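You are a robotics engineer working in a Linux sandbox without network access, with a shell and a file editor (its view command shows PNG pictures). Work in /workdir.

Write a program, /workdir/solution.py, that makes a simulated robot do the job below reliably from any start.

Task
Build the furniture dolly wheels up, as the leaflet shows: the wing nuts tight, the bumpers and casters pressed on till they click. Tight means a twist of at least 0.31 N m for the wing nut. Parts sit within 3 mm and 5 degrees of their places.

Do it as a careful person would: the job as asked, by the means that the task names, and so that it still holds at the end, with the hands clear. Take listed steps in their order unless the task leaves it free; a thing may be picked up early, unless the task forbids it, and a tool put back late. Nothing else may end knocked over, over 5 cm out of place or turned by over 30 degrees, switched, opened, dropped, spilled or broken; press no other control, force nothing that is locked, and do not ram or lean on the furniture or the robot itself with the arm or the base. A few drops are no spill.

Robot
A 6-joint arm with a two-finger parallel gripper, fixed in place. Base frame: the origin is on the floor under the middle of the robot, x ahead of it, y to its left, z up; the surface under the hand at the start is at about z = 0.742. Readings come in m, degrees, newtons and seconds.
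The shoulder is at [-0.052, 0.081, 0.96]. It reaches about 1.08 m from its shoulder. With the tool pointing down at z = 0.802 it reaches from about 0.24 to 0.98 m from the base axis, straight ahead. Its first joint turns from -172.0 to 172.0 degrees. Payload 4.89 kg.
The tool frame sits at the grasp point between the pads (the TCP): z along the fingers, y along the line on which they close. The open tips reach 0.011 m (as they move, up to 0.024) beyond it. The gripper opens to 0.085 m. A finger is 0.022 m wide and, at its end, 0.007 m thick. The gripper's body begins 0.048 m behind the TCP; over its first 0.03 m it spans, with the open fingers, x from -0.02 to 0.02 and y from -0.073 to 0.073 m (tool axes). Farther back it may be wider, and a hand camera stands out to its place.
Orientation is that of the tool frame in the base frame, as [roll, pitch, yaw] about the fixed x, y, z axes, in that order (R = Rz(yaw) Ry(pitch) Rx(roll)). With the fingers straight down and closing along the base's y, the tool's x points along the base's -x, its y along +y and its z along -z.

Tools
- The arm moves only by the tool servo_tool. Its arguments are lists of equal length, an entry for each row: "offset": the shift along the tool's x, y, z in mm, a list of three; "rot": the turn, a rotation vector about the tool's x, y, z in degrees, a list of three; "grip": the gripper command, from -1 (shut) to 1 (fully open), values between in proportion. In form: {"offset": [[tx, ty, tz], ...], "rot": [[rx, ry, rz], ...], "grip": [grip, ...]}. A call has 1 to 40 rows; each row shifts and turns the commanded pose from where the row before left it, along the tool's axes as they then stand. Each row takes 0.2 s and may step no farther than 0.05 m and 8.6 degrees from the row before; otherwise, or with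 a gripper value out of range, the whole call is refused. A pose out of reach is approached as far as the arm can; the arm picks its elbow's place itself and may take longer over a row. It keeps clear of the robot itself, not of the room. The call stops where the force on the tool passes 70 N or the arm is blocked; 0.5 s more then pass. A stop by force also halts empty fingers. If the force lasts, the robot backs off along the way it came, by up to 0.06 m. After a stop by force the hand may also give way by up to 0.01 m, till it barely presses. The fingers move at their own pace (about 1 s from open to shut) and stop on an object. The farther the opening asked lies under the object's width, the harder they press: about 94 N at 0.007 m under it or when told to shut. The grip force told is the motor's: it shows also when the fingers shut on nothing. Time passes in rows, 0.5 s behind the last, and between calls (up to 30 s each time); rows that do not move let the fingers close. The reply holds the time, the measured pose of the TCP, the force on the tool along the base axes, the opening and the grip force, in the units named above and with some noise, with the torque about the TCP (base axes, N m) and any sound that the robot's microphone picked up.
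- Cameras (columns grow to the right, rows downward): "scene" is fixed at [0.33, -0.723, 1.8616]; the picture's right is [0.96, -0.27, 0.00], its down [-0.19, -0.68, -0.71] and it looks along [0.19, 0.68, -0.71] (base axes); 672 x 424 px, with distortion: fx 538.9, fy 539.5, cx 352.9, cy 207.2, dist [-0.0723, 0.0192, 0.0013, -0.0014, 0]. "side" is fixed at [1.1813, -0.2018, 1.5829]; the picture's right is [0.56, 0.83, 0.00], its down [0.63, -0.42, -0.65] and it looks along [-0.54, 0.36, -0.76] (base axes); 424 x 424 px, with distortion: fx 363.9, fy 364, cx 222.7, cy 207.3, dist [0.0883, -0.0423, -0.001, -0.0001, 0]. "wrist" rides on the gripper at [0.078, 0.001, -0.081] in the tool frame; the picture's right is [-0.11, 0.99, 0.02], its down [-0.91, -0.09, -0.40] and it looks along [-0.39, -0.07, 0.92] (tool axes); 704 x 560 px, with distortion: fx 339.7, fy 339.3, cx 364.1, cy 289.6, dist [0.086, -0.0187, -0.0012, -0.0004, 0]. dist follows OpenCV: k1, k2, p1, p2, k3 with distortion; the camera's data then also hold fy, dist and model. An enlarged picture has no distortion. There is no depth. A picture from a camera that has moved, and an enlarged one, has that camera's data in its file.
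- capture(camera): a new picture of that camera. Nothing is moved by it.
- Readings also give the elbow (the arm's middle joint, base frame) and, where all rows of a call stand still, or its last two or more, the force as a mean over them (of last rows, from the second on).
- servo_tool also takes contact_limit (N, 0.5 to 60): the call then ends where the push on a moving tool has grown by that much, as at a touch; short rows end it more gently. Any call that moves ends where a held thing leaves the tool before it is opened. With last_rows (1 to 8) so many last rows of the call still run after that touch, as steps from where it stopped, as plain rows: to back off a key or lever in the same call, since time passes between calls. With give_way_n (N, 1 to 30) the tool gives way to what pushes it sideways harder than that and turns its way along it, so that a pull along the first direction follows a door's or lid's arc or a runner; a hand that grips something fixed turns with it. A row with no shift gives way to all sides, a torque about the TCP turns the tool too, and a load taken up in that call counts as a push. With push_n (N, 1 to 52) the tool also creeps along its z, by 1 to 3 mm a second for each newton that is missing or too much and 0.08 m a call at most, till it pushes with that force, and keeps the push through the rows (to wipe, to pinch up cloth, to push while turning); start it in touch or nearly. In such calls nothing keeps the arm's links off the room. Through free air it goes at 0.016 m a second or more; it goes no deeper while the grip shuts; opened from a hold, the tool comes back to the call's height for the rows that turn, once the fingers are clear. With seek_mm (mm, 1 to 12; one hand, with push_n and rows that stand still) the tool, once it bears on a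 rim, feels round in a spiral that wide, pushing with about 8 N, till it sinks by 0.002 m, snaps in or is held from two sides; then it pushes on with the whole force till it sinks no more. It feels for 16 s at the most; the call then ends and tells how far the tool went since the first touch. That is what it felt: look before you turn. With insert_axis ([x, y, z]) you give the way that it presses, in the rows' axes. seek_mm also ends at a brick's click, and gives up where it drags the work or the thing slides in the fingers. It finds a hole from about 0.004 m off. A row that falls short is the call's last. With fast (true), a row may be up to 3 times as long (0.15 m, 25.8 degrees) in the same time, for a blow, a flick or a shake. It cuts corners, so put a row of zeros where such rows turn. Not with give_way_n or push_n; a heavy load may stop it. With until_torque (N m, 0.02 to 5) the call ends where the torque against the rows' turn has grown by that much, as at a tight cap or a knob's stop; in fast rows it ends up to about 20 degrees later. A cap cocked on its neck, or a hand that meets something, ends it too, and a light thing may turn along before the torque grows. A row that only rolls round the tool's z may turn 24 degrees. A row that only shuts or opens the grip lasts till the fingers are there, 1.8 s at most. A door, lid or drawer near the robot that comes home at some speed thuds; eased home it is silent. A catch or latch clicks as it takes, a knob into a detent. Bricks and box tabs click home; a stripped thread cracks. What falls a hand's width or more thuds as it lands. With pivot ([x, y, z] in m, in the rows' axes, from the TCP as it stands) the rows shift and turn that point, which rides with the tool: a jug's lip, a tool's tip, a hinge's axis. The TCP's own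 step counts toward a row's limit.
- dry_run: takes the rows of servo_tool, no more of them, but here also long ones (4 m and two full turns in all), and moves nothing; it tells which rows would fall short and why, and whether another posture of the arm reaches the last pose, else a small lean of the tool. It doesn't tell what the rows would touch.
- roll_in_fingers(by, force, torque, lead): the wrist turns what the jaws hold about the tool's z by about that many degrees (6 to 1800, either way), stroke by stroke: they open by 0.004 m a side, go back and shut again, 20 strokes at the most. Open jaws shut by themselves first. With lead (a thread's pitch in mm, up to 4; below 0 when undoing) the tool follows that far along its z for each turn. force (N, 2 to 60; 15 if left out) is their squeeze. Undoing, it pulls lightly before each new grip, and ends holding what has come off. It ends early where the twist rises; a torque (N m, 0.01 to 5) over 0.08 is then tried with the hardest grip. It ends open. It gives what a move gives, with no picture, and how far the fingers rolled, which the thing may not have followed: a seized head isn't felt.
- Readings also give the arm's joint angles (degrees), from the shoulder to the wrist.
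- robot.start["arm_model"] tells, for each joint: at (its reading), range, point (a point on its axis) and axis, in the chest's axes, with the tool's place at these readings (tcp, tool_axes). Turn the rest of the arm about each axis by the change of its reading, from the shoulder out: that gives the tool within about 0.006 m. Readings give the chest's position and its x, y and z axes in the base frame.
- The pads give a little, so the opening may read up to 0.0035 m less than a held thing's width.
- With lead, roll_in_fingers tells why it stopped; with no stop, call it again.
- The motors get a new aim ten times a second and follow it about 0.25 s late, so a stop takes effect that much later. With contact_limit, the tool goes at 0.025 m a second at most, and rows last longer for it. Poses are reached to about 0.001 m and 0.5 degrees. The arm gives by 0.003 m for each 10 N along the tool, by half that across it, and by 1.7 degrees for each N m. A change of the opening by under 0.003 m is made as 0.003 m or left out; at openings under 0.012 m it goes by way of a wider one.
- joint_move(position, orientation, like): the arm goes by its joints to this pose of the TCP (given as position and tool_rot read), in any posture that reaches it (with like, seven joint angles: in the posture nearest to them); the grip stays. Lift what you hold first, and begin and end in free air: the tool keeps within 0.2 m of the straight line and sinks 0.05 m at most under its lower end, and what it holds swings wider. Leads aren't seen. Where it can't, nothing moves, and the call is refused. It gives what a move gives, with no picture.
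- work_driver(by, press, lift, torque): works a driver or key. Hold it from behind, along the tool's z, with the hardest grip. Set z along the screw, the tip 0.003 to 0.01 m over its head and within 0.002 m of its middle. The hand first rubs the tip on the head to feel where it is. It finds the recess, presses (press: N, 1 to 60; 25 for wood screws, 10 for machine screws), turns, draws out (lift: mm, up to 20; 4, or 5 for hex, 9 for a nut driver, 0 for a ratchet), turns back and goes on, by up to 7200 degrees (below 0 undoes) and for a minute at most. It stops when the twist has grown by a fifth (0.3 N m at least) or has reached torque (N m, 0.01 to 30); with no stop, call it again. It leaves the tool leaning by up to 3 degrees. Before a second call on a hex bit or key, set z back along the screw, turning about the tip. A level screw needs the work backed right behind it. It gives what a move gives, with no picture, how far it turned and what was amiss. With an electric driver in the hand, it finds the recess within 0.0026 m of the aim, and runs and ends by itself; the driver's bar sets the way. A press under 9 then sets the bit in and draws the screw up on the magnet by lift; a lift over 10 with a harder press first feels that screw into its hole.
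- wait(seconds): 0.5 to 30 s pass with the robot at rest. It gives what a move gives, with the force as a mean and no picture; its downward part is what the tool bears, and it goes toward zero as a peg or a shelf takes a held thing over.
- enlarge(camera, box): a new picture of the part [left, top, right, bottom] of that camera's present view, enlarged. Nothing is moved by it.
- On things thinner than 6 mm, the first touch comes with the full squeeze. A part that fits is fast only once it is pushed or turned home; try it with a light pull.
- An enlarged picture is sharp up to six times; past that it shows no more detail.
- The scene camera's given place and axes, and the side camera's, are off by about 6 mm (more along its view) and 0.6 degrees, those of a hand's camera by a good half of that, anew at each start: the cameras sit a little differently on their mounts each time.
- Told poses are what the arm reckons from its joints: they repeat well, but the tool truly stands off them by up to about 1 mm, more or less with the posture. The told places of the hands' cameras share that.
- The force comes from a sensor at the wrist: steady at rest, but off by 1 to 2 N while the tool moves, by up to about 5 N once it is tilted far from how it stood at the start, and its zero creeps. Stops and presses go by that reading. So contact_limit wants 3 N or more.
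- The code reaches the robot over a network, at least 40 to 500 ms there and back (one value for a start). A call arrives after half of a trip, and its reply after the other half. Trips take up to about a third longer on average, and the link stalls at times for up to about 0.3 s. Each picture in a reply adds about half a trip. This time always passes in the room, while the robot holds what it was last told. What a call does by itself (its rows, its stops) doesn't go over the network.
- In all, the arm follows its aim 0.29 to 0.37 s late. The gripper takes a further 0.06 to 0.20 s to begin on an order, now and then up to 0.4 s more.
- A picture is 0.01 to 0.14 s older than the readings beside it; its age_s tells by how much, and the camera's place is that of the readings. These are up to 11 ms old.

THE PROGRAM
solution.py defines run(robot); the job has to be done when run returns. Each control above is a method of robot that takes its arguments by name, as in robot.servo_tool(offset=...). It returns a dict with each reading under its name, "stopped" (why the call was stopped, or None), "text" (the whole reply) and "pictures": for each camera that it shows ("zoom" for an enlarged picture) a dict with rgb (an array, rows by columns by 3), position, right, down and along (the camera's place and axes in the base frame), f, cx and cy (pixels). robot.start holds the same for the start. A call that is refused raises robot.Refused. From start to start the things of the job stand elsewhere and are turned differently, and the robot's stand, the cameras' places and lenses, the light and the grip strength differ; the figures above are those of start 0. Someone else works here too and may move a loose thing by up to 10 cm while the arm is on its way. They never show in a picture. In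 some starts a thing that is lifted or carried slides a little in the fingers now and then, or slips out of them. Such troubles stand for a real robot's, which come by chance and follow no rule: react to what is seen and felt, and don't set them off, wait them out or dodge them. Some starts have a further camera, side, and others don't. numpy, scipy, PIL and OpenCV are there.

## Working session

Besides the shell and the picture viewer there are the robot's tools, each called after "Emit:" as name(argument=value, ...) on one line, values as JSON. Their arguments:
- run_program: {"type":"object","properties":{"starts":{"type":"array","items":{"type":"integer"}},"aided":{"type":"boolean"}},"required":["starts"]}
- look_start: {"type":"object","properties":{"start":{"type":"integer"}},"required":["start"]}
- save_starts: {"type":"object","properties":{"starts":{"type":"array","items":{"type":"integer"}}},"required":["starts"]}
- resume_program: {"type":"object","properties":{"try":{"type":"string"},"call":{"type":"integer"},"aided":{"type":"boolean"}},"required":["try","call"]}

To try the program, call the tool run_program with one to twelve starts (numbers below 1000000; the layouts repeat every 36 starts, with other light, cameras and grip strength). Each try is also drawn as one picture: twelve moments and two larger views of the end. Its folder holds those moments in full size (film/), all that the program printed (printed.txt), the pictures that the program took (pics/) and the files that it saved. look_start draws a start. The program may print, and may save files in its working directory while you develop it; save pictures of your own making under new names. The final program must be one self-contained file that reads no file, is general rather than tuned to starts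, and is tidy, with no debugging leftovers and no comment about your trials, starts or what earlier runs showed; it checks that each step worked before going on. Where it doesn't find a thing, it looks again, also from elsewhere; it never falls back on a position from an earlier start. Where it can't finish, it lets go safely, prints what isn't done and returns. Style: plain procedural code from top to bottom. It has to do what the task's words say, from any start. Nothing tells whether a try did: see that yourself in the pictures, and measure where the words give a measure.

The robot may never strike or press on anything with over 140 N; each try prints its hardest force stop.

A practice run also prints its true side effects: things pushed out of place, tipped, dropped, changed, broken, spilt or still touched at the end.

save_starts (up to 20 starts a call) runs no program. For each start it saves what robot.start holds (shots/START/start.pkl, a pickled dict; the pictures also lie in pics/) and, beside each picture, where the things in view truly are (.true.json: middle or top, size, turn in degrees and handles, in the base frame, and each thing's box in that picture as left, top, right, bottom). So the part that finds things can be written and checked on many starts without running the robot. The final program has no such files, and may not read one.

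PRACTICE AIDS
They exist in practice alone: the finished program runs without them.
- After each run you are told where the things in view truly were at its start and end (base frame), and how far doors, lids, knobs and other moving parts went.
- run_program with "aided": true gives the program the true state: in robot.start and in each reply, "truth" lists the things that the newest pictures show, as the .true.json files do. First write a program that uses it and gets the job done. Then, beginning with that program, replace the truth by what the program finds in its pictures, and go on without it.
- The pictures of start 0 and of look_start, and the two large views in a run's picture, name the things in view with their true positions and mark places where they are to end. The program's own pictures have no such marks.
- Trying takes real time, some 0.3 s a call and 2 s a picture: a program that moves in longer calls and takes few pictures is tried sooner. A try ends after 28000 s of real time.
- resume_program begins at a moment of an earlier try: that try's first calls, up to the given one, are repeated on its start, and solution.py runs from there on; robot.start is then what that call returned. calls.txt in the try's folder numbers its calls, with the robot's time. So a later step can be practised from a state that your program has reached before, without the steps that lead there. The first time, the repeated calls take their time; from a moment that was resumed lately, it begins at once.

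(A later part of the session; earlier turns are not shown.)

```bash
cd /workdir && cat src/d_arm.py src/e_deck.py
```

```text
# ---------------------------------------------------------------- the arm

HAND_DOWN = np.diag([-1.0, 1.0, -1.0, 1.0])
OPEN = 85.0
HOVER = 70.0    # the hand looks at a part from this far behind its grip
WRIST = 68.0    # radius of the wrist's housings


def hand(position, heading, tilt=0.0):
    """Tool pose whose camera looks along heading, the fingers swung that way by tilt from straight down."""
    return shift(*position) @ rz(heading) @ ry(-tilt) @ HAND_DOWN


def read_arm_model(start):
    """Link lengths, from the axes of the joints."""
    model = start["arm_model"]
    point, axis = np.array(model["point"]) * 1000, np.array(model["axis"])

    def link(a, b):
        return norm(np.cross(point[b] - point[a], axis[1]))

    wrist = point[5] + axis[1] * ((point[6] - point[5]) @ axis[1])
    wrist = wrist + axis[5] * ((point[6] - wrist) @ axis[5])
    arm.update(base=np.array(start["chest position"]) * 1000 + [point[0][0], point[0][1], point[1][2]],
               upper=link(1, 3), fore=link(3, 4), aside=(wrist - point[0]) @ axis[1],
               neck=norm(np.cross(wrist - point[4], axis[1])), hand=norm(np.array(model["tcp"]) * 1000 - wrist))


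def posture(T):
    """Base turn and the three wrist angles for a tool pose, and the forearm's end (out, up) from the shoulder."""
    z = T[:3, 2]
    wrist = at(T) - arm["hand"] * z - arm["base"]
    swing = np.arctan2(wrist[1], wrist[0]) - np.arcsin(min(1, arm["aside"] / norm(wrist[:2])))
    out, left = np.array([np.cos(swing), np.sin(swing), 0]), np.array([-np.sin(swing), np.cos(swing), 0])
    back = unit(z[2] * out - (z @ out) * UP)
    end = wrist + arm["neck"] * back
    angles = swing, np.arctan2(-back[2], -back @ out), np.arcsin(z @ left), np.arctan2(-back @ T[:3, 1], back @ T[:3, 0])
    return np.degrees(angles), np.array([end @ out, end[2]])


def in_reach(T, spare=8):
    (_, pitch, side, roll), end = posture(T)
    return bool(abs(roll) < 172 and abs(side) < 72 and abs(pitch) < 100 and end[0] > 130
                and norm(end) < arm["upper"] + arm["fore"] - spare)


def path(A, B, step=45.0, twist=7.5):
    """Poses from A to B on a straight line; the wrist angles blend, so none runs past its end."""
    first, last = posture(A)[0], posture(B)[0]
    count = max(1, int(np.ceil(norm(at(B) - at(A)) / step)))
    while True:
        poses = [A]
        for share in np.arange(1, count + 1) / count:
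            swing, pitch, side, roll = first + share * (last - first)
            poses.append(shift(*(at(A) + share * (at(B) - at(A)))) @ rz(swing) @ ry(-pitch) @ rx(side) @ rz(-roll)
                         @ HAND_DOWN)
        widest = max(norm(rotvec(inv(a) @ b)) for a, b in zip(poses, poses[1:]))
        if widest <= twist:
            return poses[1:]
        count = max(count + 1, int(count * widest / twist))


def note(reply):
    T = shift(*np.array(reply["position"]) * 1000)
    T[:3, :3] = Rotation.from_euler("xyz", reply["tool_rot"], degrees=True).as_matrix()
    arm.update(T=T, gap=reply["finger_gap"] * 1000, squeeze=reply["gripper_force"],
               force=np.array(reply.get("mean force", reply["force"])), twist=reply["wrist_torque"][2])
    arm["clicked"] |= any(line.startswith("heard") and ("snap" in line or "click" in line)
                          for line in reply["text"].splitlines())
    arm["clock"] = reply["clock"]  #D
    return reply


def follow_aim(travel, stopped):
    """Rows add to the commanded pose, which the readings only scatter round: keep a running estimate of it."""
    off, twist = at(arm["T"]) - at(arm["aim"]), rotvec(arm["T"] @ inv(arm["aim"]))
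    if stopped or norm(off) > 2.5 or norm(twist) > 1.2:
        arm.update(aim=arm["T"], doubt=np.ones(2))
        return
    doubt = arm["doubt"] + [0.05 + arm["doubt"][1] * (travel / 150) ** 2, 0.02]
    arm["doubt"] = gain = doubt / (doubt + 1)
    arm["aim"] = shift(*gain[0] * off) @ turned(arm["aim"], gain[1] * twist, at(arm["aim"]))


def send(poses, openings=None, loaded=False, **options):
    """Runs the tool through poses, a row each. A loaded tool is held off its commanded pose by what it bears on."""
    openings = openings or [arm["opening"]] * len(poses)
    for k in range(0, len(poses), 40):
        chain = [arm["aim"]] + poses[k:k + 40]
        steps = [inv(a) @ b for a, b in zip(chain, chain[1:])]
        reply = note(arm["robot"].servo_tool(
            offset=[at(s).round(3).tolist() for s in steps], rot=[rotvec(s).round(4).tolist() for s in steps],
            grip=[float(np.clip(2 * o / OPEN - 1, -1, 1)) for o in openings[k:k + 40]], **options))
        arm.update(aim=chain[-1], opening=openings[k:k + 40][-1])
        extra = [l[:110] for l in reply["text"].split("\n") if not l.startswith(("clock", "position", "tool_rot", "force", "wrist_torque", "finger_gap", "gripper_force", "joint angles", "elbow", "joints allow", "chest", "mean force", "stops so far")) and "as was asked" not in l]  #D
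        if extra: log("  !", extra, at(arm["T"]), arm["force"])  #D
        if reply["stopped"] or not loaded:
            follow_aim(norm(at(chain[-1]) - at(chain[0])), reply["stopped"])
        if arm["held"] and (arm["gap"] < arm["opening"] + 1.5 or "left the tool" in (reply["stopped"] or "")):
            held, arm["held"] = arm["held"], None
            world["lost"] = held["kind"], at(arm["T"] @ held["grip"])
            raise Setback("the %s slipped out of the fingers" % held["kind"])
        if reply["stopped"] and not (options or loaded):
            raise Setback("the arm was stopped on its way")
        if reply["stopped"]:
            break
    return reply


def go(*targets, step=45.0, rest=1, **options):
    poses = [arm["aim"]]
    for T in targets:
        poses += path(poses[-1], T, step) + [T] * rest
    return send(poses[1:], **options)


def feel(T, force=6.0, step=2.5):
    """Creeps to T; tells whether it touched something on the way."""
    return bool(go(T, step=step, contact_limit=force)["stopped"])


def set_fingers(opening, **options):
    return send([arm["aim"]], [min(opening, OPEN)], **options)


def told_pose(picture):
    T = shift(*np.array(picture["position"]) * 1000)
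    T[:3, :3] = Rotation.from_matrix(np.c_[picture["right"], picture["down"], picture["along"]]).as_matrix()
    return T


def sight(tool, picture=None):
    """The view that the hand camera has from this tool pose; without a picture it only tells what would show."""
    lens, screens = picture or arm["lens"], [(finger_planes(arm["gap"]), tool)]
    if arm["held"]:
        screens.append((shapes[arm["held"]["kind"]]["planes"], tool @ arm["held"]["grip"]))
    return dict(rgb=lens["rgb"], size=np.array(lens["rgb"].shape[1::-1]), f=lens["f"], blurs={}, screens=screens,
                centre=np.array([lens["cx"], lens["cy"]]) - 0.5, told=tool @ arm["mount"], tool=tool)


def look(points=None, margin=0.0):
    """A view from the hand camera: all of it, or enlarged round the points with a margin in mm."""
    whole = sight(arm["T"])
    size = whole["size"]
    low, high = np.zeros(2), size
    if points is not None:
        points = np.atleast_2d(points)
        uv = pixels(whole, points)
        pad = whole["f"] * margin / np.maximum(apply(inv(eye_of(whole)), points)[:, 2:], 20)
        low, high = np.clip((uv - pad).min(0), 0, size), np.clip((uv + pad).max(0), 0, size)
        half = size / 2 * np.clip(((high - low) / size).max(), 1 / 6, 1)
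        middle = np.clip((low + high) / 2, half, size - half)
        low, high = middle - half, middle + half
    picture = arm["robot"].enlarge(camera="wrist", box=[int(round(v)) for v in (*low, *high)])["pictures"]["zoom"]
    return sight(told_pose(picture) @ inv(arm["mount"]), picture)


def wake(robot):
    for store in (arm, world, shapes):
        store.clear()
    arm.update(robot=robot, eye_fix=np.eye(4), doubt=np.ones(2), held=None, clicked=False)
    world.update({"loose": [], "built": [], "tried": [], "rack score": 0.6})
    note(robot.start)
    read_arm_model(robot.start)
    lens = robot.start["pictures"].get("wrist") or robot.capture(camera="wrist")["pictures"]["wrist"]
    arm.update(aim=arm["T"], opening=OPEN, lens=lens, mount=inv(arm["T"]) @ told_pose(lens))


# ---------------------------------------------------------------- finding the deck, truing the camera

def sized(scale):
    return np.diag([scale, scale, scale, 1.0])


def outward(point):
    """The bearing of a point from the arm's first joint."""
    return bearing(point - arm["base"])


def lookout(azimuth, radius=620.0, height=260.0):
    """A tool pose high over the table, from which the camera looks down on it."""
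    return hand(apply(shift(*arm["base"]) @ rz(azimuth), [radius, 0, height]), azimuth)


def adjust(deck, views, reach, eye_slack):
    """Fits the deck's pose and size (both in the matrix deck) and the camera's seat on the hand to the views."""
    shape = shapes["plain deck"]
    slack = np.r_[30, 30, 8, 0.05, 0.05, 10, 0.05, np.full(3, 4 * eye_slack), np.full(3, 0.5 * eye_slack)]
    so_far = np.r_[np.zeros(7), at(arm["eye_fix"]), rotvec(arm["eye_fix"])]
    for span in np.geomspace(reach, 1.0, 7):
        rows = []
        for view in views:
            points, across, ways, weight, clearness = find_edges(shape, deck, view, span)
            eye, spokes = eye_of(view), points - at(deck)
            rows.append(np.c_[across, np.radians(np.cross(spokes, across)), (spokes * across).sum(1),
                              -across @ eye[:3, :3], -np.radians(np.cross(points - at(eye), across)) @ eye[:3, :3],
                              ways, weight * clearness])
        rows = np.vstack(rows)
        step = robust_step(rows[:, :13], rows[:, 13], rows[:, 14], 0.5 * span, slack, so_far)
        so_far += step
        deck = shift(*step[:3]) @ turned(deck, step[3:6], at(deck)) @ sized(1 + step[6])
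        arm["eye_fix"] = arm["eye_fix"] @ shift(*step[7:10]) @ turn(step[10:])
    return deck, agreement(shape, deck, views)


def spot_deck(view, level):
    """The deck, of any size, in a wide view of a table at about this level; or None."""
    eye = eye_of(view)
    below = np.r_[at(eye)[:2] + 0.5 * eye[:2, 2] * (at(eye)[2] - level), level]
    guesses = [shift(*below) @ rz(yaw) @ sized(scale) for yaw in range(0, 180, 3) for scale in (0.93, 0.97, 1.02, 1.07)]
    fits = [adjust(T, [view], 14, 1e-4) for T in search(shapes["plain deck"], guesses, view, 350, 4)]
    deck, score = max(fits, key=lambda result: result[1], default=(None, 0))
    return deck if score > 0.55 else None


def find_deck():
    """Sweeps the camera round the robot till it has the deck; then looks at it from many sides."""
    shapes["plain deck"] = deck_shape(1.0)
    first = outward(at(arm["T"]))
    go(placed(arm["aim"], np.r_[at(arm["aim"])[:2], at(lookout(0))[2]]), rest=0)
    for azimuth in sorted(range(-120, 121, 30), key=lambda a: abs(a - first)):
        go(lookout(azimuth, 540), rest=2)
        deck = spot_deck(look(), TABLE_ABOUT)
        if deck is not None and measure_deck(outward(at(deck))):
            return True
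    return False


def measure_deck(azimuth):
    go(lookout(azimuth, 560), rest=2)
    views = [look()]
    deck = spot_deck(views[0], TABLE_ABOUT)
    if deck is None:
        return False
    if deck[:3, 1] @ (at(deck) - arm["base"]) < 0:
        deck = deck @ rz(180)
    away = bearing(deck[:3, 1])
    for x in (170, -170):
        go(hand(apply(deck, [x, -40, 220]), away), rest=2)
        views.append(look(apply(deck, shapes["plain deck"]["cloud"]), 25))
    deck, score = adjust(deck, views, 10, 1.0)
    for sx, sy, heading, tilt in ((-1, -1, 140, 0), (-1, 1, 50, 0), (1, 1, -40, 0), (1, -1, -130, 0),
                                  (-1, -1, -90, -35), (1, -1, -90, 30)):
        if score < 0.6:
            return False
        bolt = apply(deck, [sx * BOLT[0], sy * BOLT[1], BOLT_TOP])
        go(hand(bolt, away + heading, tilt) @ shift(0, 0, -55), rest=2)
        views += [look(apply(deck, shapes["plain deck"]["cloud"]), 15), look(bolt, 25)]
        deck, score = adjust(deck, views, 4, 1.0)
    log("deck", at(deck), bearing(deck[:3, 0]), norm(deck[:3, 0]) * 100, at(arm["eye_fix"]), rotvec(arm["eye_fix"]), score)  #D
    world.update(scale=norm(deck[:3, 0]), level=at(deck)[2], deck=shift(*at(deck)) @ rz(bearing(deck[:3, 0])))
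    world["bench"] = world["deck"]
    build_shapes(world["scale"])
    return score > 0.6
```

```bash
cd /workdir && cat src/f_survey.py
```

```text
# ---------------------------------------------------------------- what stands on the table
# world["loose"] lists the parts that are still to be fitted, each with its kind, pose T and score;
# world["built"] lists (kind, pose on the deck) of those that are in place.

def things(skip=None):
    """(shape name, pose) of everything known, but for one loose part."""
    return ([(name, world[name]) for name in ("deck", "rack", "leaflet") if name in world]
            + [(kind, world["deck"] @ T) for kind, T in world["built"]]
            + [(part["kind"], part["T"]) for part in world["loose"] if part is not skip])


def cloud(name, T):
    return apply(T, shapes[name]["cloud"])


def centre(name, T):
    return apply(T, shapes[name]["middle"])


def screened(view, point, radius, others):
    """The view, knowing that these other things may stand between the camera and what lies round point."""
    ray = unit(at(eye_of(view)) - point)
    near = [(shapes[name]["planes"], T) for name, T in others if name not in ("deck", "rack")
            and norm(np.cross(centre(name, T) - point, ray)) < radius + shapes[name]["radius"]]
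    return dict(view, screens=view["screens"] + near)


def ground(point):
    """The height of what lies under a point: the table, the rack, the deck or a batten on it."""
    s = world["scale"]
    x, y, _ = apply(inv(world["deck"]), point) / s
    height = DECK_TOP if abs(x) < 194 and abs(y) < 129 else 0
    if any(kind == "batten" and abs(x) < 152 and abs(y - T[1, 3] / s) < 22 for kind, T in world["built"]):
        height = BATTEN_TOP
    if "rack" in world:
        x, y, _ = apply(inv(world["rack"]), point) / s
        if -111 < x < 96 and abs(y) < 158:
            height = RACK_BAR if x < -45 else RACK_BOARD
    return world["level"] + height * s


def settle(kind, T, eye):
    """A pose found at the table's level, slid along the line of sight up onto what it lies on."""
    middle = centre(kind, T)
    for height in np.array([BATTEN_TOP, RACK_BAR, DECK_TOP, RACK_BOARD]) * world["scale"]:
        way = (eye - middle) / (eye[2] - middle[2]) * height
        if abs(ground(middle + way) - world["level"] - height) < 1:
            return shift(*way) @ T
    return T


def rack_seats(kind):
    """The poses in which the rack holds this kind of part."""
    if "rack" not in world or kind not in ("washer", "caster"):
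        return []
    x, z = (0, RACK_POST) if kind == "washer" else (RACK_HOLES, RACK_BAR)
    return [world["rack"] @ shift(*np.array([x, y, z]) * world["scale"]) for y in RACK_ROW]


def rest_poses(kind, place, yaws=None):
    """The ways in which a part lies on a level top, with its middle over place."""
    faces = [np.eye(4)]
    if kind == "caster":
        faces = [shift(0, 0, 16.5 * world["scale"]) @ ry(-1) @ rx(side * 93) for side in (1, -1)]
    yaws = yaws or {"batten": range(0, 180, 2), "nut": range(0, 180, 12), "caster": range(0, 360, 10)}.get(kind, [0])
    poses = [rz(yaw) @ face for face in faces for yaw in yaws]
    return [shift(*place) @ shift(*-centre(kind, T)[:2], 0) @ T for T in poses]


def shown(kind, T):
    """The name of the shape that shows: a caster that stands has its stem in a hole."""
    return "caster head" if kind == "caster" and T[2, 2] > 0.98 else kind


def pin_down(name, guesses, within, others=()):
    """Enlarges a thing that has about one of the guessed poses; gives its pose, the score and the view."""
    shape, lean, middle = shapes[name], 2 * name.startswith("caster"), centre(name, guesses[0])
    view = look(np.vstack([cloud(name, T)[::5] for T in guesses]), within + 3)
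    view = screened(view, middle, shape["radius"] + within, others)
    starts = search(shape, guesses, view, within, 2 + lean) or guesses[:1]
    T, score = max((fit(shape, T, [view], (3, 3, 0, lean, lean, 8)) for T in starts), key=lambda result: result[1])
    return T, score * exposure(shape, T, view), view


def missing(kind):
    """How many parts of a kind are not surely accounted for."""
    known = [name for name, _ in world["built"]] + [part["kind"] for part in world["loose"] if part["score"] > SURE]
    return len(SEATS[kind]) - known.count(kind)


def add_part(kind, T, score, askew=False):
    """Lists a part that was seen, unless a better seen thing has its place."""
    def overlaps(name, other):
        if askew:
            return name == kind and norm(centre(name, other) - centre(kind, T)) < 8
        return min(apart(cloud(name, other), centre(kind, T)).min(), apart(cloud(kind, T), centre(name, other)).min()) < 6

    rivals = [part for part in world["loose"] if overlaps(part["kind"], part["T"])]
    taken = any((name != "batten" or kind == name) and overlaps(name, world["deck"] @ seat) for name, seat in world["built"])
    if score < LIKELY or taken or any(part["score"] >= score for part in rivals):
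        return None
    log("found", kind, at(inv(world["deck"]) @ T), T[2, 2], score)  #D
    part = dict(kind=kind, T=T, score=score, askew=askew)
    forget(*rivals)
    world["loose"].append(part)
    return part


def add_built(kind, T):
    world["built"].append((kind, T))
    shapes["dolly"] = joined(shapes["dolly"], shapes[shown(kind, T)], T, {"bumper": 0.3, "batten": 0.5}.get(kind, 0))


def forget(*parts):
    world["loose"] = [part for part in world["loose"] if not any(part is other for other in parts)]


def lose(part):
    """Strikes a part off the list, and notes where to look for it first."""
    forget(part)
    world["lost"] = part["kind"], centre(part["kind"], part["T"])


def landmarks(kind):
    """The well-known things that may hide a part of this kind, or be taken for one."""
    return ([(part["kind"], part["T"]) for part in world["loose"] if part["score"] > SURE]
            + [(name, T) for name, T in things() if name == "leaflet"]
            + [(name, world["deck"] @ T) for name, T in world["built"] if name != "batten" or kind == "batten"])


def spot(kind, view, middle, within):
    """Looks for parts of a kind that lie level round middle in the present view."""
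    shape, eye, others = shapes[kind], at(eye_of(view)), landmarks(kind)
    view = screened(view, middle, 1.5 * within + shape["radius"], others)
    for T in search(shape, rest_poses(kind, np.r_[middle[:2], world["level"]]), view, within, 3, 25):
        if kind == "batten":
            T = settle(kind, T, eye)
            add_part(kind, *pin_down(kind, [T @ rz(yaw / 2) for yaw in range(-4, 5)], 25)[:2])
        elif fit(shape, T, [view], (3, 3, 0, 0, 0, 8))[1] > LIKELY - 0.12:
            rest = settle(kind, T, eye)
            place = np.r_[centre(kind, rest)[:2], world["level"] + rest[2, 3] - T[2, 3]]
            if not any(apart(place, at(seat)) < 12 for seat in rack_seats(kind)):
                add_part(kind, *pin_down(kind, rest_poses(kind, place), 8, others)[:2])
        if missing(kind) <= 0:
            break


def any_poses(kind, middle, eye):
    """A part turned every way about middle."""
    if kind == "batten":
        poses = [rz(yaw) @ ry(pitch) @ rx(roll)
                 for yaw in range(0, 180, 2) for pitch in (-6, 0, 6) for roll in (0, 20, -20, 45, -45, 90, -90, 180)]
    else:
        facing = turn(between(UP, eye - middle) * unit(np.cross(UP, eye - middle)))
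        spins, round_part = [facing @ rz(spin) for spin in range(0, 360, 15)], kind in ("bumper", "washer")
        sides = [ry(lean) @ rz(side) for lean in range(0, 91 if round_part else 181, 15)
                 for side in np.arange(0, {"nut": 180, "caster": 360}.get(kind, 1), 15 / (np.sin(np.radians(lean)) + 0.01))]
        poses = [spin @ side for side in sides for spin in spins]
    return [shift(*middle - centre(kind, T)) @ T for T in poses]


def hunt(kind, view, middle, within, rises):
    """Fits of a part that lies any way round middle, or so much higher: (pose, score), the best first."""
    shape, eye, others, found = shapes[kind], at(eye_of(view)), landmarks(kind), []
    view, size = screened(view, middle, 1.5 * within + shape["radius"], others), min(shape["radius"], 50)
    for rise in rises:
        point = middle + (eye - middle) * rise / (eye[2] - middle[2])
        for T in search(shape, any_poses(kind, point, eye), view, within, 30, cell=size / 20):
            for reach in (size / 8, 2.5, 1.5):
                T, score = fit(shape, T, [view], (8, 8, 30, 15, 15, 15), reach)
                if score < 0.25:
                    break
            found.append((T, score * exposure(shape, T, view)))
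    return sorted(found, key=lambda result: -result[1])


def peer(place, distance, aside=0):
    """Brings the open hand over a place, so that the camera looks down on it."""
    set_fingers(OPEN)
    others = obstacles()
    for tilt, more in itertools.product((0, 12, 25, 38, 50), (0, 50, 100)):
        T = hand(place, outward(place), tilt) @ shift(-45, aside, -distance - more)
        if clearance(T, OPEN, others) > 15:
            return travel(T)


def inspect(kind, middle):
    """Looks closely, from two sides, where a part seems to be; lists it, however it lies."""
    shape, views = shapes[kind], []
    distance = 85 + shape["radius"]
    for side in (-0.45, 0.45):
        peer(middle, distance, side * distance)
        views.append(screened(look(middle, shape["radius"] + 25), middle, shape["radius"] + 20, landmarks(kind)))
    lean = 2 * (kind == "caster")
    level = [fit(shape, T, views, (3, 3, 0, lean, lean, 8)) for view in views
             for T in search(shape, rest_poses(kind, np.r_[middle[:2], ground(middle)]), view, 25)]
    best, score = max(level, key=lambda result: result[1], default=(None, 0))
    askew = False
    for view, other in (views, views[::-1]) if score < 0.85 else ():
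        for T, _ in hunt(kind, view, middle, 25, (-8, 12))[:8]:
            ray = unit(centre(kind, T) - at(eye_of(view)))
            T = max((shift(*way * ray) @ T for way in range(-20, 21)), key=lambda P: agreement(shape, P, [other]))
            for reach in (2.5, 1.5):
                T, both = fit(shape, T, views, (4, 4, 4, 8, 8, 8), reach)
            both *= max(exposure(shape, T, each) for each in views)
            if both > score + 0.06 * (not askew):
                best, score, askew = T, both, True
    log("inspect", kind, at(inv(world["deck"]) @ shift(*middle)), score, askew, best is not None and best[:3].round(2).tolist())  #D
    if score > LIKELY + 0.05:
        add_part(kind, best, 1.0, askew and shown(kind, best) == kind)


def follow_up(kind, leads):
    """Inspects the doubtful parts and the likeliest leads (pose, score), till no part of the kind is missing."""
    doubtful, done = [part for part in world["loose"] if part["kind"] == kind and part["score"] <= SURE], []
    forget(*doubtful)
    for T, score in sorted(leads + [(part["T"], part["score"]) for part in doubtful], key=lambda lead: -lead[1]):
        middle = centre(kind, T)
        if missing(kind) > 0 and score > 0.4 and len(done) < 5 and on_bench(middle) and all(apart(middle, p) > 25 for p in done):
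            log("lead", kind, score)  #D
            done.append(middle)
            inspect(kind, middle)


def on_bench(point, margin=0):
    """Whether a point lies where the parts of this job are laid out."""
    return (abs(apply(inv(world["bench"]), point)[:2] - [0, 75]) < [700 + margin, 350 + margin]).all()


def heights_round(place):
    """How high over the table the middle of a stray part may be."""
    return (15, 45, 75) if apart(place, at(world["deck"])) < 320 else (18,)


def look_round(kind, place, within=140):
    """Looks from above for a part near a place."""
    middle = np.r_[place[:2], world["level"]]
    peer(middle, 220)
    view = look() if kind == "batten" else look(middle, within + 40)
    spot(kind, view, middle, within)
    follow_up(kind, hunt(kind, view, middle, within, heights_round(middle)) if missing(kind) > 0 else [])


def spot_on_rack():
    for kind, yaws in (("caster", range(0, 360, 10)), ("washer", [0])):
        for seat in rack_seats(kind):
            if in_sight(sight(arm["T"]), cloud(kind, seat)).all():
                add_part(kind, *pin_down(shown(kind, seat), [seat @ rz(yaw) for yaw in yaws], 5)[:2])


def find_rack(view):
    guesses = [shift(*at(view["tool"])[:2], world["level"]) @ rz(yaw) for yaw in range(0, 360, 2)]
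    turns = [rz(flip + yaw / 2) for flip in (0, 180) for yaw in range(-4, 5)]
    found = [pin_down("rack", [T @ R for R in turns], 30) for T in search(shapes["rack"], guesses, view, 320, 3)]
    T, score, _ = max(found, key=lambda result: result[1], default=(None, 0, None))
    log("rack", score)  #D
    if score > world["rack score"]:
        world["rack"], world["rack score"] = T, score


def find_leaflet():
    """The leaflet is a bright board that leans back, somewhere behind the deck."""
    views = []
    for x in (-120, 120):
        go(hand(apply(world["deck"], [x, -20, 430]), bearing(world["deck"][:3, 1]), 28), rest=2)
        views.append(look())
    places = apply(world["deck"], np.mgrid[-300:301:7, 130:420:5, 0:1].reshape(3, -1).T)
    brightness = [np.log(smoothed(view, 1.2)[..., 0]) for view in views]
    results = []
    for yaw, lean in itertools.product(range(-30, 31, 2), (25, 29, 33)):
        T, contrast, rims = placed(world["deck"], np.zeros(3)) @ rz(yaw), 0, []
        for grow in (-5, 7):
            corners = np.array([(x * (207 + grow), 0, 148 + z * (148 + grow)) for x, z in CORNERS])
            rims.append(apply(T @ rx(-lean), np.linspace(corners, np.roll(corners, -1, 0), 9)[1:-1].reshape(-1, 3)))
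        for view, picture in zip(views, brightness):
            inside, outside = (cv2.remap(picture, pixels(view, places[:, None] + rim).astype(np.float32), None,
                                         cv2.INTER_LINEAR, borderMode=cv2.BORDER_REPLICATE) for rim in rims)
            contrast += np.clip(inside - outside, -0.25, 0.25).mean(1) / len(views)
        results.append((contrast.max(), placed(T, places[contrast.argmax()])))
    contrast, T = max(results, key=lambda result: result[0])
    log("leaflet", contrast, at(inv(world["deck"]) @ T), bearing((inv(world["deck"]) @ T)[:3, 0]))  #D
    if contrast > 0.05:
        world["leaflet"] = T


def survey(stations, kinds, thorough=False):
    """Scans the table, patch by patch, from high stations (azimuth from the deck's, radius, height).

    A thorough scan is for parts that do not lie level.
    """
    stations = [lookout(outward(at(world["deck"])) + azimuth, radius, height) for azimuth, radius, height in stations]
    patches = [middle for middle in at(world["deck"]) + np.mgrid[-900:901:150, -900:901:150, 0:1].reshape(3, -1).T
               if 300 < apart(middle, arm["base"]) < 1160 and on_bench(middle, 80)]
    patches.sort(key=lambda middle: apart(middle, at(world["deck"])))
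    square, leads = 100 * np.c_[np.array(CORNERS + ((0, 0),)), np.zeros(5)], {kind: [] for kind in kinds}
    world["rack score"] = min(world["rack score"], 0.72)
    for station in stations:
        if all(missing(kind) <= 0 for kind in kinds):
            break
        set_fingers(OPEN)
        travel(station)
        view = look()
        if missing("washer") + missing("caster") > 0 or "rack" not in world:
            find_rack(view)
            spot_on_rack()
        areas = [(at(station), 350, ["batten"])]
        for middle in patches:
            first, second = sorted(stations, key=lambda T: apart(middle, at(T @ arm["mount"])))[:2]
            due = first is station or second is station and not in_sight(sight(first), middle + square).all()
            if due and in_sight(view, middle + square).any():
                areas.append((middle, 95, ["caster", "nut", "washer", "bumper"]))
        for middle, within, sought in areas:
            wanted, middle = [kind for kind in sought if kind in kinds and missing(kind) > 0], np.r_[middle[:2], world["level"]]
            patch = look(middle, within + 40) if wanted and within < 100 else view
            for kind in wanted:
                if thorough:
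                    leads[kind] += hunt(kind, patch, middle, within, heights_round(middle))[:6]
                else:
                    spot(kind, patch, middle, within)
    for kind in kinds:
        follow_up(kind, leads[kind])
```

```bash
cd /workdir && cat src/g_plan.py
```

```text
# ---------------------------------------------------------------- keeping clear of things

def obstacles(skip=None):
    """Points all over everything known, but for one loose part."""
    return np.vstack([cloud(name, T) for name, T in things(skip)])


def hand_boxes(opening):
    """The hand, with its camera and some room to spare behind the fingers, as boxes in the tool frame."""
    x, y, z = at(arm["mount"])
    return finger_boxes(opening) + [(-22, 22, -45, 45, -80, -46), (-44, 44, -46, 46, -305, -75),
                                    (30, x + 34, y - 22, y + 22, -155, z + 8), (-70, -30, -26, 26, -145, -78)]


def clearance(T, opening, others, load=False, floor=0.0):
    """How far the hand and wrist (and their load, if asked) stay from the other things and from a floor over the table."""
    if not in_reach(T):
        return -1.0
    boxes = np.array(hand_boxes(opening), float)
    bodies = [(T, boxes[:, 0::2], boxes[:, 1::2])]
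    if load and arm["held"]:
        points = shapes[arm["held"]["kind"]]["cloud"]
        bodies.append((T @ arm["held"]["grip"], points.min(0)[None], points.max(0)[None]))
    (swing, _, _, _), (out, up) = posture(T)
    joints = apply(shift(*arm["base"]) @ rz(swing), [(out, 0, up), (out, arm["aside"] / 2, up), (out, arm["aside"], up)])
    lowest = [np.minimum(low * frame[2, :3], high * frame[2, :3]).sum(1).min() + frame[2, 3] for frame, low, high in bodies]
    lowest = min(joints[0, 2] - WRIST, *lowest)
    least = min(40.0, lowest - world["level"] - floor)
    points = others[others[:, 2] > lowest - least]
    least = min(least, norm(points[points[:, 2] > joints[0, 2] - WRIST - 40, None] - joints, axis=2).min(initial=999) - WRIST)
    for frame, low, high in bodies:
        local = apply(inv(frame), points)
        local = local[((local > low.min(0) - least) & (local < high.max(0) + least)).all(1), None]
        least = min(least, norm(np.maximum(np.maximum(low - local, local - high), 0), axis=2).min(initial=999))
    return least


def drawn_in(T, distance):
    """T brought toward the robot by a distance, and further if it is out of reach."""
    inward = -unit((at(T) - arm["base"]) * [1, 1, 0])
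    poses = [shift(*(distance + more) * inward) @ T for more in range(0, 200, 5)]
    return next((P for P in poses if in_reach(P)), poses[0])


def route(A, B, others):
    """The lowest way from A to B that clears the things, as a list of stops; or None.

    Between its ends it stays higher than loose parts reach, as they may have been moved.
    """
    ends = [(end, 0.7 * clearance(end, arm["gap"], others, True)) for end in (A, B)]

    def free(T, wanted):
        close = [room for end, room in ends if apart(at(T), at(end)) < 15 and norm((T - end)[:3, :3]) < 0.1]
        floor = 0 if min(apart(at(T), at(A)), apart(at(T), at(B))) < 40 else 28
        return clearance(T, arm["gap"], others, True, floor) > max(0, min([wanted] + close))

    ways = sorted(itertools.product((0, 120), (0, 120), (-999, 0, 25, 55, 90, 140, 220, 320)), key=lambda w: sum(w[:2]) + max(w[2], -1))
    for wanted, (inward, then, rise) in itertools.product((14, 5), ways):
        height = min(max(A[2, 3], B[2, 3]) + rise, max(A[2, 3], B[2, 3], world["level"] + 400))
        first, last = (raised(T, max(0, height - T[2, 3])) for T in (A, B))
        stops = [drawn_in(first, 0), drawn_in(first, inward), drawn_in(last, then), drawn_in(last, 0), B]
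        stops = [T for before, T in zip([A] + stops, stops) if norm(T - before) > 1e-6] or [B]
        if all(free(T, wanted) for before, stop in zip([A] + stops, stops) for T in path(before, stop, 15, 5)):
            return stops
    return None


def travel(T):
    stops = route(arm["aim"], T, obstacles())
    if stops is None:
        log("no route", clearance(arm["aim"], arm["gap"], obstacles(), True), clearance(T, arm["gap"], obstacles(), True))  #D
        raise Setback("the hand has no free way")
    go(*stops)


def backed(T, distance):
    return T @ shift(0, 0, -distance)


def elbow_room(T, opening, others):
    """The room round the fingers at T and on the way there; they may come close to what lies under them."""
    here = clearance(T, opening, others)
    if here < 0.3 or not in_reach(raised(T, 30)):
        return -1.0
    return min([here + 4] + [clearance(P, opening, others) for P in (raised(T, 5), raised(T, 25), backed(T, 30), backed(T, HOVER))])


def awkwardness(T):
    """A cost that grows as the hand leans and as its camera is turned away from the robot's side."""
    (_, pitch, side, roll), _ = posture(T)
    return between(T[:3, 2], -UP) / 10 + (roll / 110) ** 2 + (side / 45) ** 4


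# ---------------------------------------------------------------- choosing a grip

def pinch(point, heading, tilt, width, past):
    """A grip whose fingertips reach past a point."""
    return backed(hand(point, heading, tilt), tip_depth(width) - past)


def low_pinch(point, heading, tilt, width):
    """A grip on an upright line through point; the pads' lowest corner comes down to that point's height."""
    side, corner = np.copysign(1, tilt), min(11.0, 1.5 / np.tan(np.radians(abs(tilt)) + 1e-6))
    return hand(apply(shift(*point) @ rz(heading), [-side * corner, 0, 0]), heading, tilt) @ shift(-11 * side, 0, -tip_depth(width))


def grips(part):
    """The ways to take a part: (tool pose in the part's frame, width, cost, whether it can be fitted so)."""
    kind, s, product = part["kind"], world["scale"], itertools.product
    around, tilts = range(0, 360, 15), (0, 12, -12, 24, -24, 36, 44)
    if kind == "bumper":
        return [(low_pinch([0, 0, 3], heading, tilt, 44 * s), 44 * s, 0, True) for heading, tilt in product(around, tilts)]
    if kind == "batten":
        return [(low_pinch([x, 0, 5], heading, tilt, 40 * s), 40 * s, abs(x) / 15, True)
                for x, heading, tilt in product((0, 25, -25, 60, -60), (0, 180), tilts)]
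    if kind == "washer":
        below = min(4.0, part["T"][2, 3] - ground(at(part["T"])) - 0.5)
        return [(pinch([0, 0, 0], heading, tilt, 30 * s, below), 30 * s, 0, True) for heading, tilt in product(around, tilts)]
    if kind == "nut":
        by_hub = [(low_pinch([0, 0, 2.5], heading + skew, tilt, 19 * s), 19 * s, abs(skew) / 10, tilt == 0)
                  for heading, skew, tilt in product((0, 180), (0, 18, -18), tilts)]
        by_wings = [(low_pinch([0, 0, 9 * s], heading, tilt, 42 * s), 42 * s, 1, False)
                    for heading, tilt in product((90, -90), tilts)]
        return by_hub + by_wings
    by_fork = [(pinch(np.array([5, 0, 28]) * s, heading, tilt, 28 * s, 10), 28 * s, abs(tilt) / 5, True)
               for heading, tilt in product((0, 180), (0, 20, -20, 40, -40, -65))]
    on_side = [rx(-90 * side) @ rz(90 * side) for side in (1, -1)]    # z: the side that lies up; x: along the stem
    slants = ((0, 18), (0, 8), (180, 12), (180, 24), (180, 36), (180, 44))
    by_disc = [(side @ rx(lean) @ pinch([0.5 + abs(lean) / 13, 0, 0], heading, tilt, 32 * s, 7 - abs(lean) / 10), 32 * s,
                abs(lean) / 10, False)
               for side, lean, (heading, tilt) in product(on_side, (0, 13, -13, 26, -26), slants)]
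    by_stem = [(side @ rx(lean) @ pinch([14 + 0.3 * tilt * (heading == 0), 0, 0], heading, tilt, 10 * s, 5), 10 * s, 2, False)
               for side, lean, (heading, tilt) in product(on_side, (0, 15, -15, 30, -30, 42, -42), slants + ((0, 30),))]
    by_wheel = [(shift(*np.array(AXLE) * s) @ ry(skew) @ side @ pinch([0, 0, 0], heading, tilt, 50 * s, 8), 50 * s,
                 abs(skew - 15) / 20, heading == 0)
                for side, skew, heading, tilt in product(on_side, (-5, 10, 25, 38), (0, 180), tilts)]
    return by_fork if abs(part["T"][2, 1]) < 0.7 else by_disc + by_stem + by_wheel


def rough_grips(part):
    """Level pinches across whatever a part offers as it lies; they only serve to move it."""
    points, found = apply(part["T"], shapes[part["kind"]]["points"]), []
    for heading in bearing(part["T"][:3, 0]) + np.arange(0, 360, 10):
        local = apply(rz(-heading), points)
        left, right = (local[side * local[:, 1] > (side * local[:, 1]).max() - 0.7].mean(0) for side in (1, -1))
        width, slant = np.ptp(local[:, 1]), between(left - right, np.array([0, 1, 0]))
        low = max(min(left[2], right[2]) - 6, local[:, 2].min() + 1, ground(points.mean(0)) + 0.8)
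        for along, tilt in itertools.product((0, 6, -6), (0, 20, -20, 35, -35, -50)) if width < 70 and slant < 25 else ():
            point = apply(rz(heading), [(left[0] + right[0]) / 2 + along, (left[1] + right[1]) / 2, low])
            found.append((inv(part["T"]) @ low_pinch(point, heading, tilt, width), width, 3 + slant / 5 + abs(along) / 2, False))
    return found


def free_spots(part):
    """Rest poses for a part on bare bits of the table that the hand reaches with ease."""
    kind, others, spots = part["kind"], KDTree(obstacles(part)[:, :2]), []
    poses = rest_poses(kind, np.zeros(3), range(0, 360, 20))
    outlines = np.array([cloud(kind, T)[::15, :2] for T in poses])
    for place in apply(world["bench"], np.mgrid[-600:601:30, -240:241:30, 0:1].reshape(3, -1).T):
        inside = cv2.pointPolygonTest(world["table"], tuple(place[:2]), True) - 0.7 * shapes[kind]["radius"]
        if 450 < apart(place, arm["base"]) < 850 and inside > 10 and others.query(place[:2])[0] > 30:
            rooms = others.query(outlines + place[:2])[0].min(1)
            cost = apart(place, at(part["T"])) - 15 * np.minimum(rooms, 45).mean() - 2 * min(inside, 60)
            spots.append((cost, len(spots), [shift(*place) @ T for T, room in zip(poses, rooms) if room > 8]))
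    return [T for _, _, choice in sorted(spot for spot in spots if spot[2])[:7:3] for T in choice]


def tipped(kind, spots, grip):
    """(pose, cost) just over the spots, tipped where a hand in this grip would lean too far: the part topples back."""
    options = []
    for T, limit in itertools.product(spots, (50, 33)):
        fingers = (T @ grip)[:3, 2]
        excess = np.clip(between(fingers, -UP) - limit, 0, 45)
        P = turned(T, excess * unit(np.cross(fingers, -UP)), centre(kind, T))
        options.append((raised(P, 2 + cloud(kind, T)[:, 2].min() - cloud(kind, P)[:, 2].min()), excess / 6))
    return options


def goals(kind, grip, seat):
    """Where a part may go in this grip: (pose on the deck, cost). A lying caster may be stood up in any free socket."""
    if kind == "batten":
        return [(seat @ rz(yaw), 0) for yaw in (0, 180)]
    if kind == "caster" and grip[2, 2] < -0.99:
        return [(seat, 0)]
    seats = free_seats(kind) if kind == "caster" else [seat]
    return [(T @ rz(yaw), 3 * (apart(at(T), at(seat)) > 1)) for T in seats for yaw in range(0, 360, 10)]


def best_goal(options, grip, opening, others):
    """Of the (pose, cost) options for a part held so, the one that is easiest on the hand; or None."""
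    best, least = None, np.inf
    for cost, _, T in sorted((cost + awkwardness(T @ grip), k, T) for k, (T, cost) in enumerate(options)):
        if cost >= least:
            break
        room = elbow_room(T @ grip, opening, others)
        if room > 1.5 and cost + max(0, 6 - room) < least:
            best, least = T, cost + max(0, 6 - room)
    return best


def stop_short(kind, grip, width):
    """How far over its seat a part is let go: the fingers may reach below it, and a caster must not click in askew."""
    if kind == "caster":
        return 0.0 if grip[2, 2] < -0.99 else 4.0
    tips = apply(grip, [(x, y * (width / 2 + 7), tip_depth(width)) for x in (11, -11) for y in (1, -1)])
    return max(0.0, 2.0 - tips[:, 2].min())


def plan_move(part, seat=None):
    """How to take a part, and where to: onto the seat, or else to a spot where it can be taken better; or None."""
    kind, others, options, spots = part["kind"], obstacles(part), [], None
    faces = rest_poses(kind, np.zeros(3), [0])
    for (grip, width, cost, fits), spare in itertools.product(grips(part) + rough_grips(part), (14, 7)):
        T, fits = part["T"] @ grip, fits and seat is not None and not part["askew"]
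        if T[2, 2] < -0.55 and in_reach(T, 12):
            detour = 0 if fits else 12 + max(0, min(between((face @ grip)[:3, 2], -UP) for face in faces) - 40) / 5
            options.append((cost + awkwardness(T) + detour + 2 * (spare < 14), len(options), grip, width, fits, spare))
    best = None
    for cost, _, grip, width, fits, spare in sorted(options):
        if best and cost >= best["cost"]:
            break
        room = elbow_room(part["T"] @ grip, width + spare, others)
        cost += 1.5 * max(0, 6 - room) + 10 * sum(norm((part["T"] @ grip - T) * [30, 30, 30, 1]) < 12 for T in world["tried"])
        if room < 1 or best and cost >= best["cost"]:
            continue
        if fits:
            short = stop_short(kind, grip, width)
            ends = [(raised(world["deck"] @ T, short), extra) for T, extra in goals(kind, grip, seat)]
            goal = best_goal(ends, grip, width + 12, others)
            goal = None if goal is None else inv(world["deck"]) @ raised(goal, -short)
        else:
            spots = spots or free_spots(part)
            goal = best_goal(tipped(kind, spots, grip), grip, width + 12, others)
        if goal is not None:
            best = dict(cost=cost, grip=grip, width=width, opening=width + spare, room=room, seat=goal if fits else None)
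    return best
```

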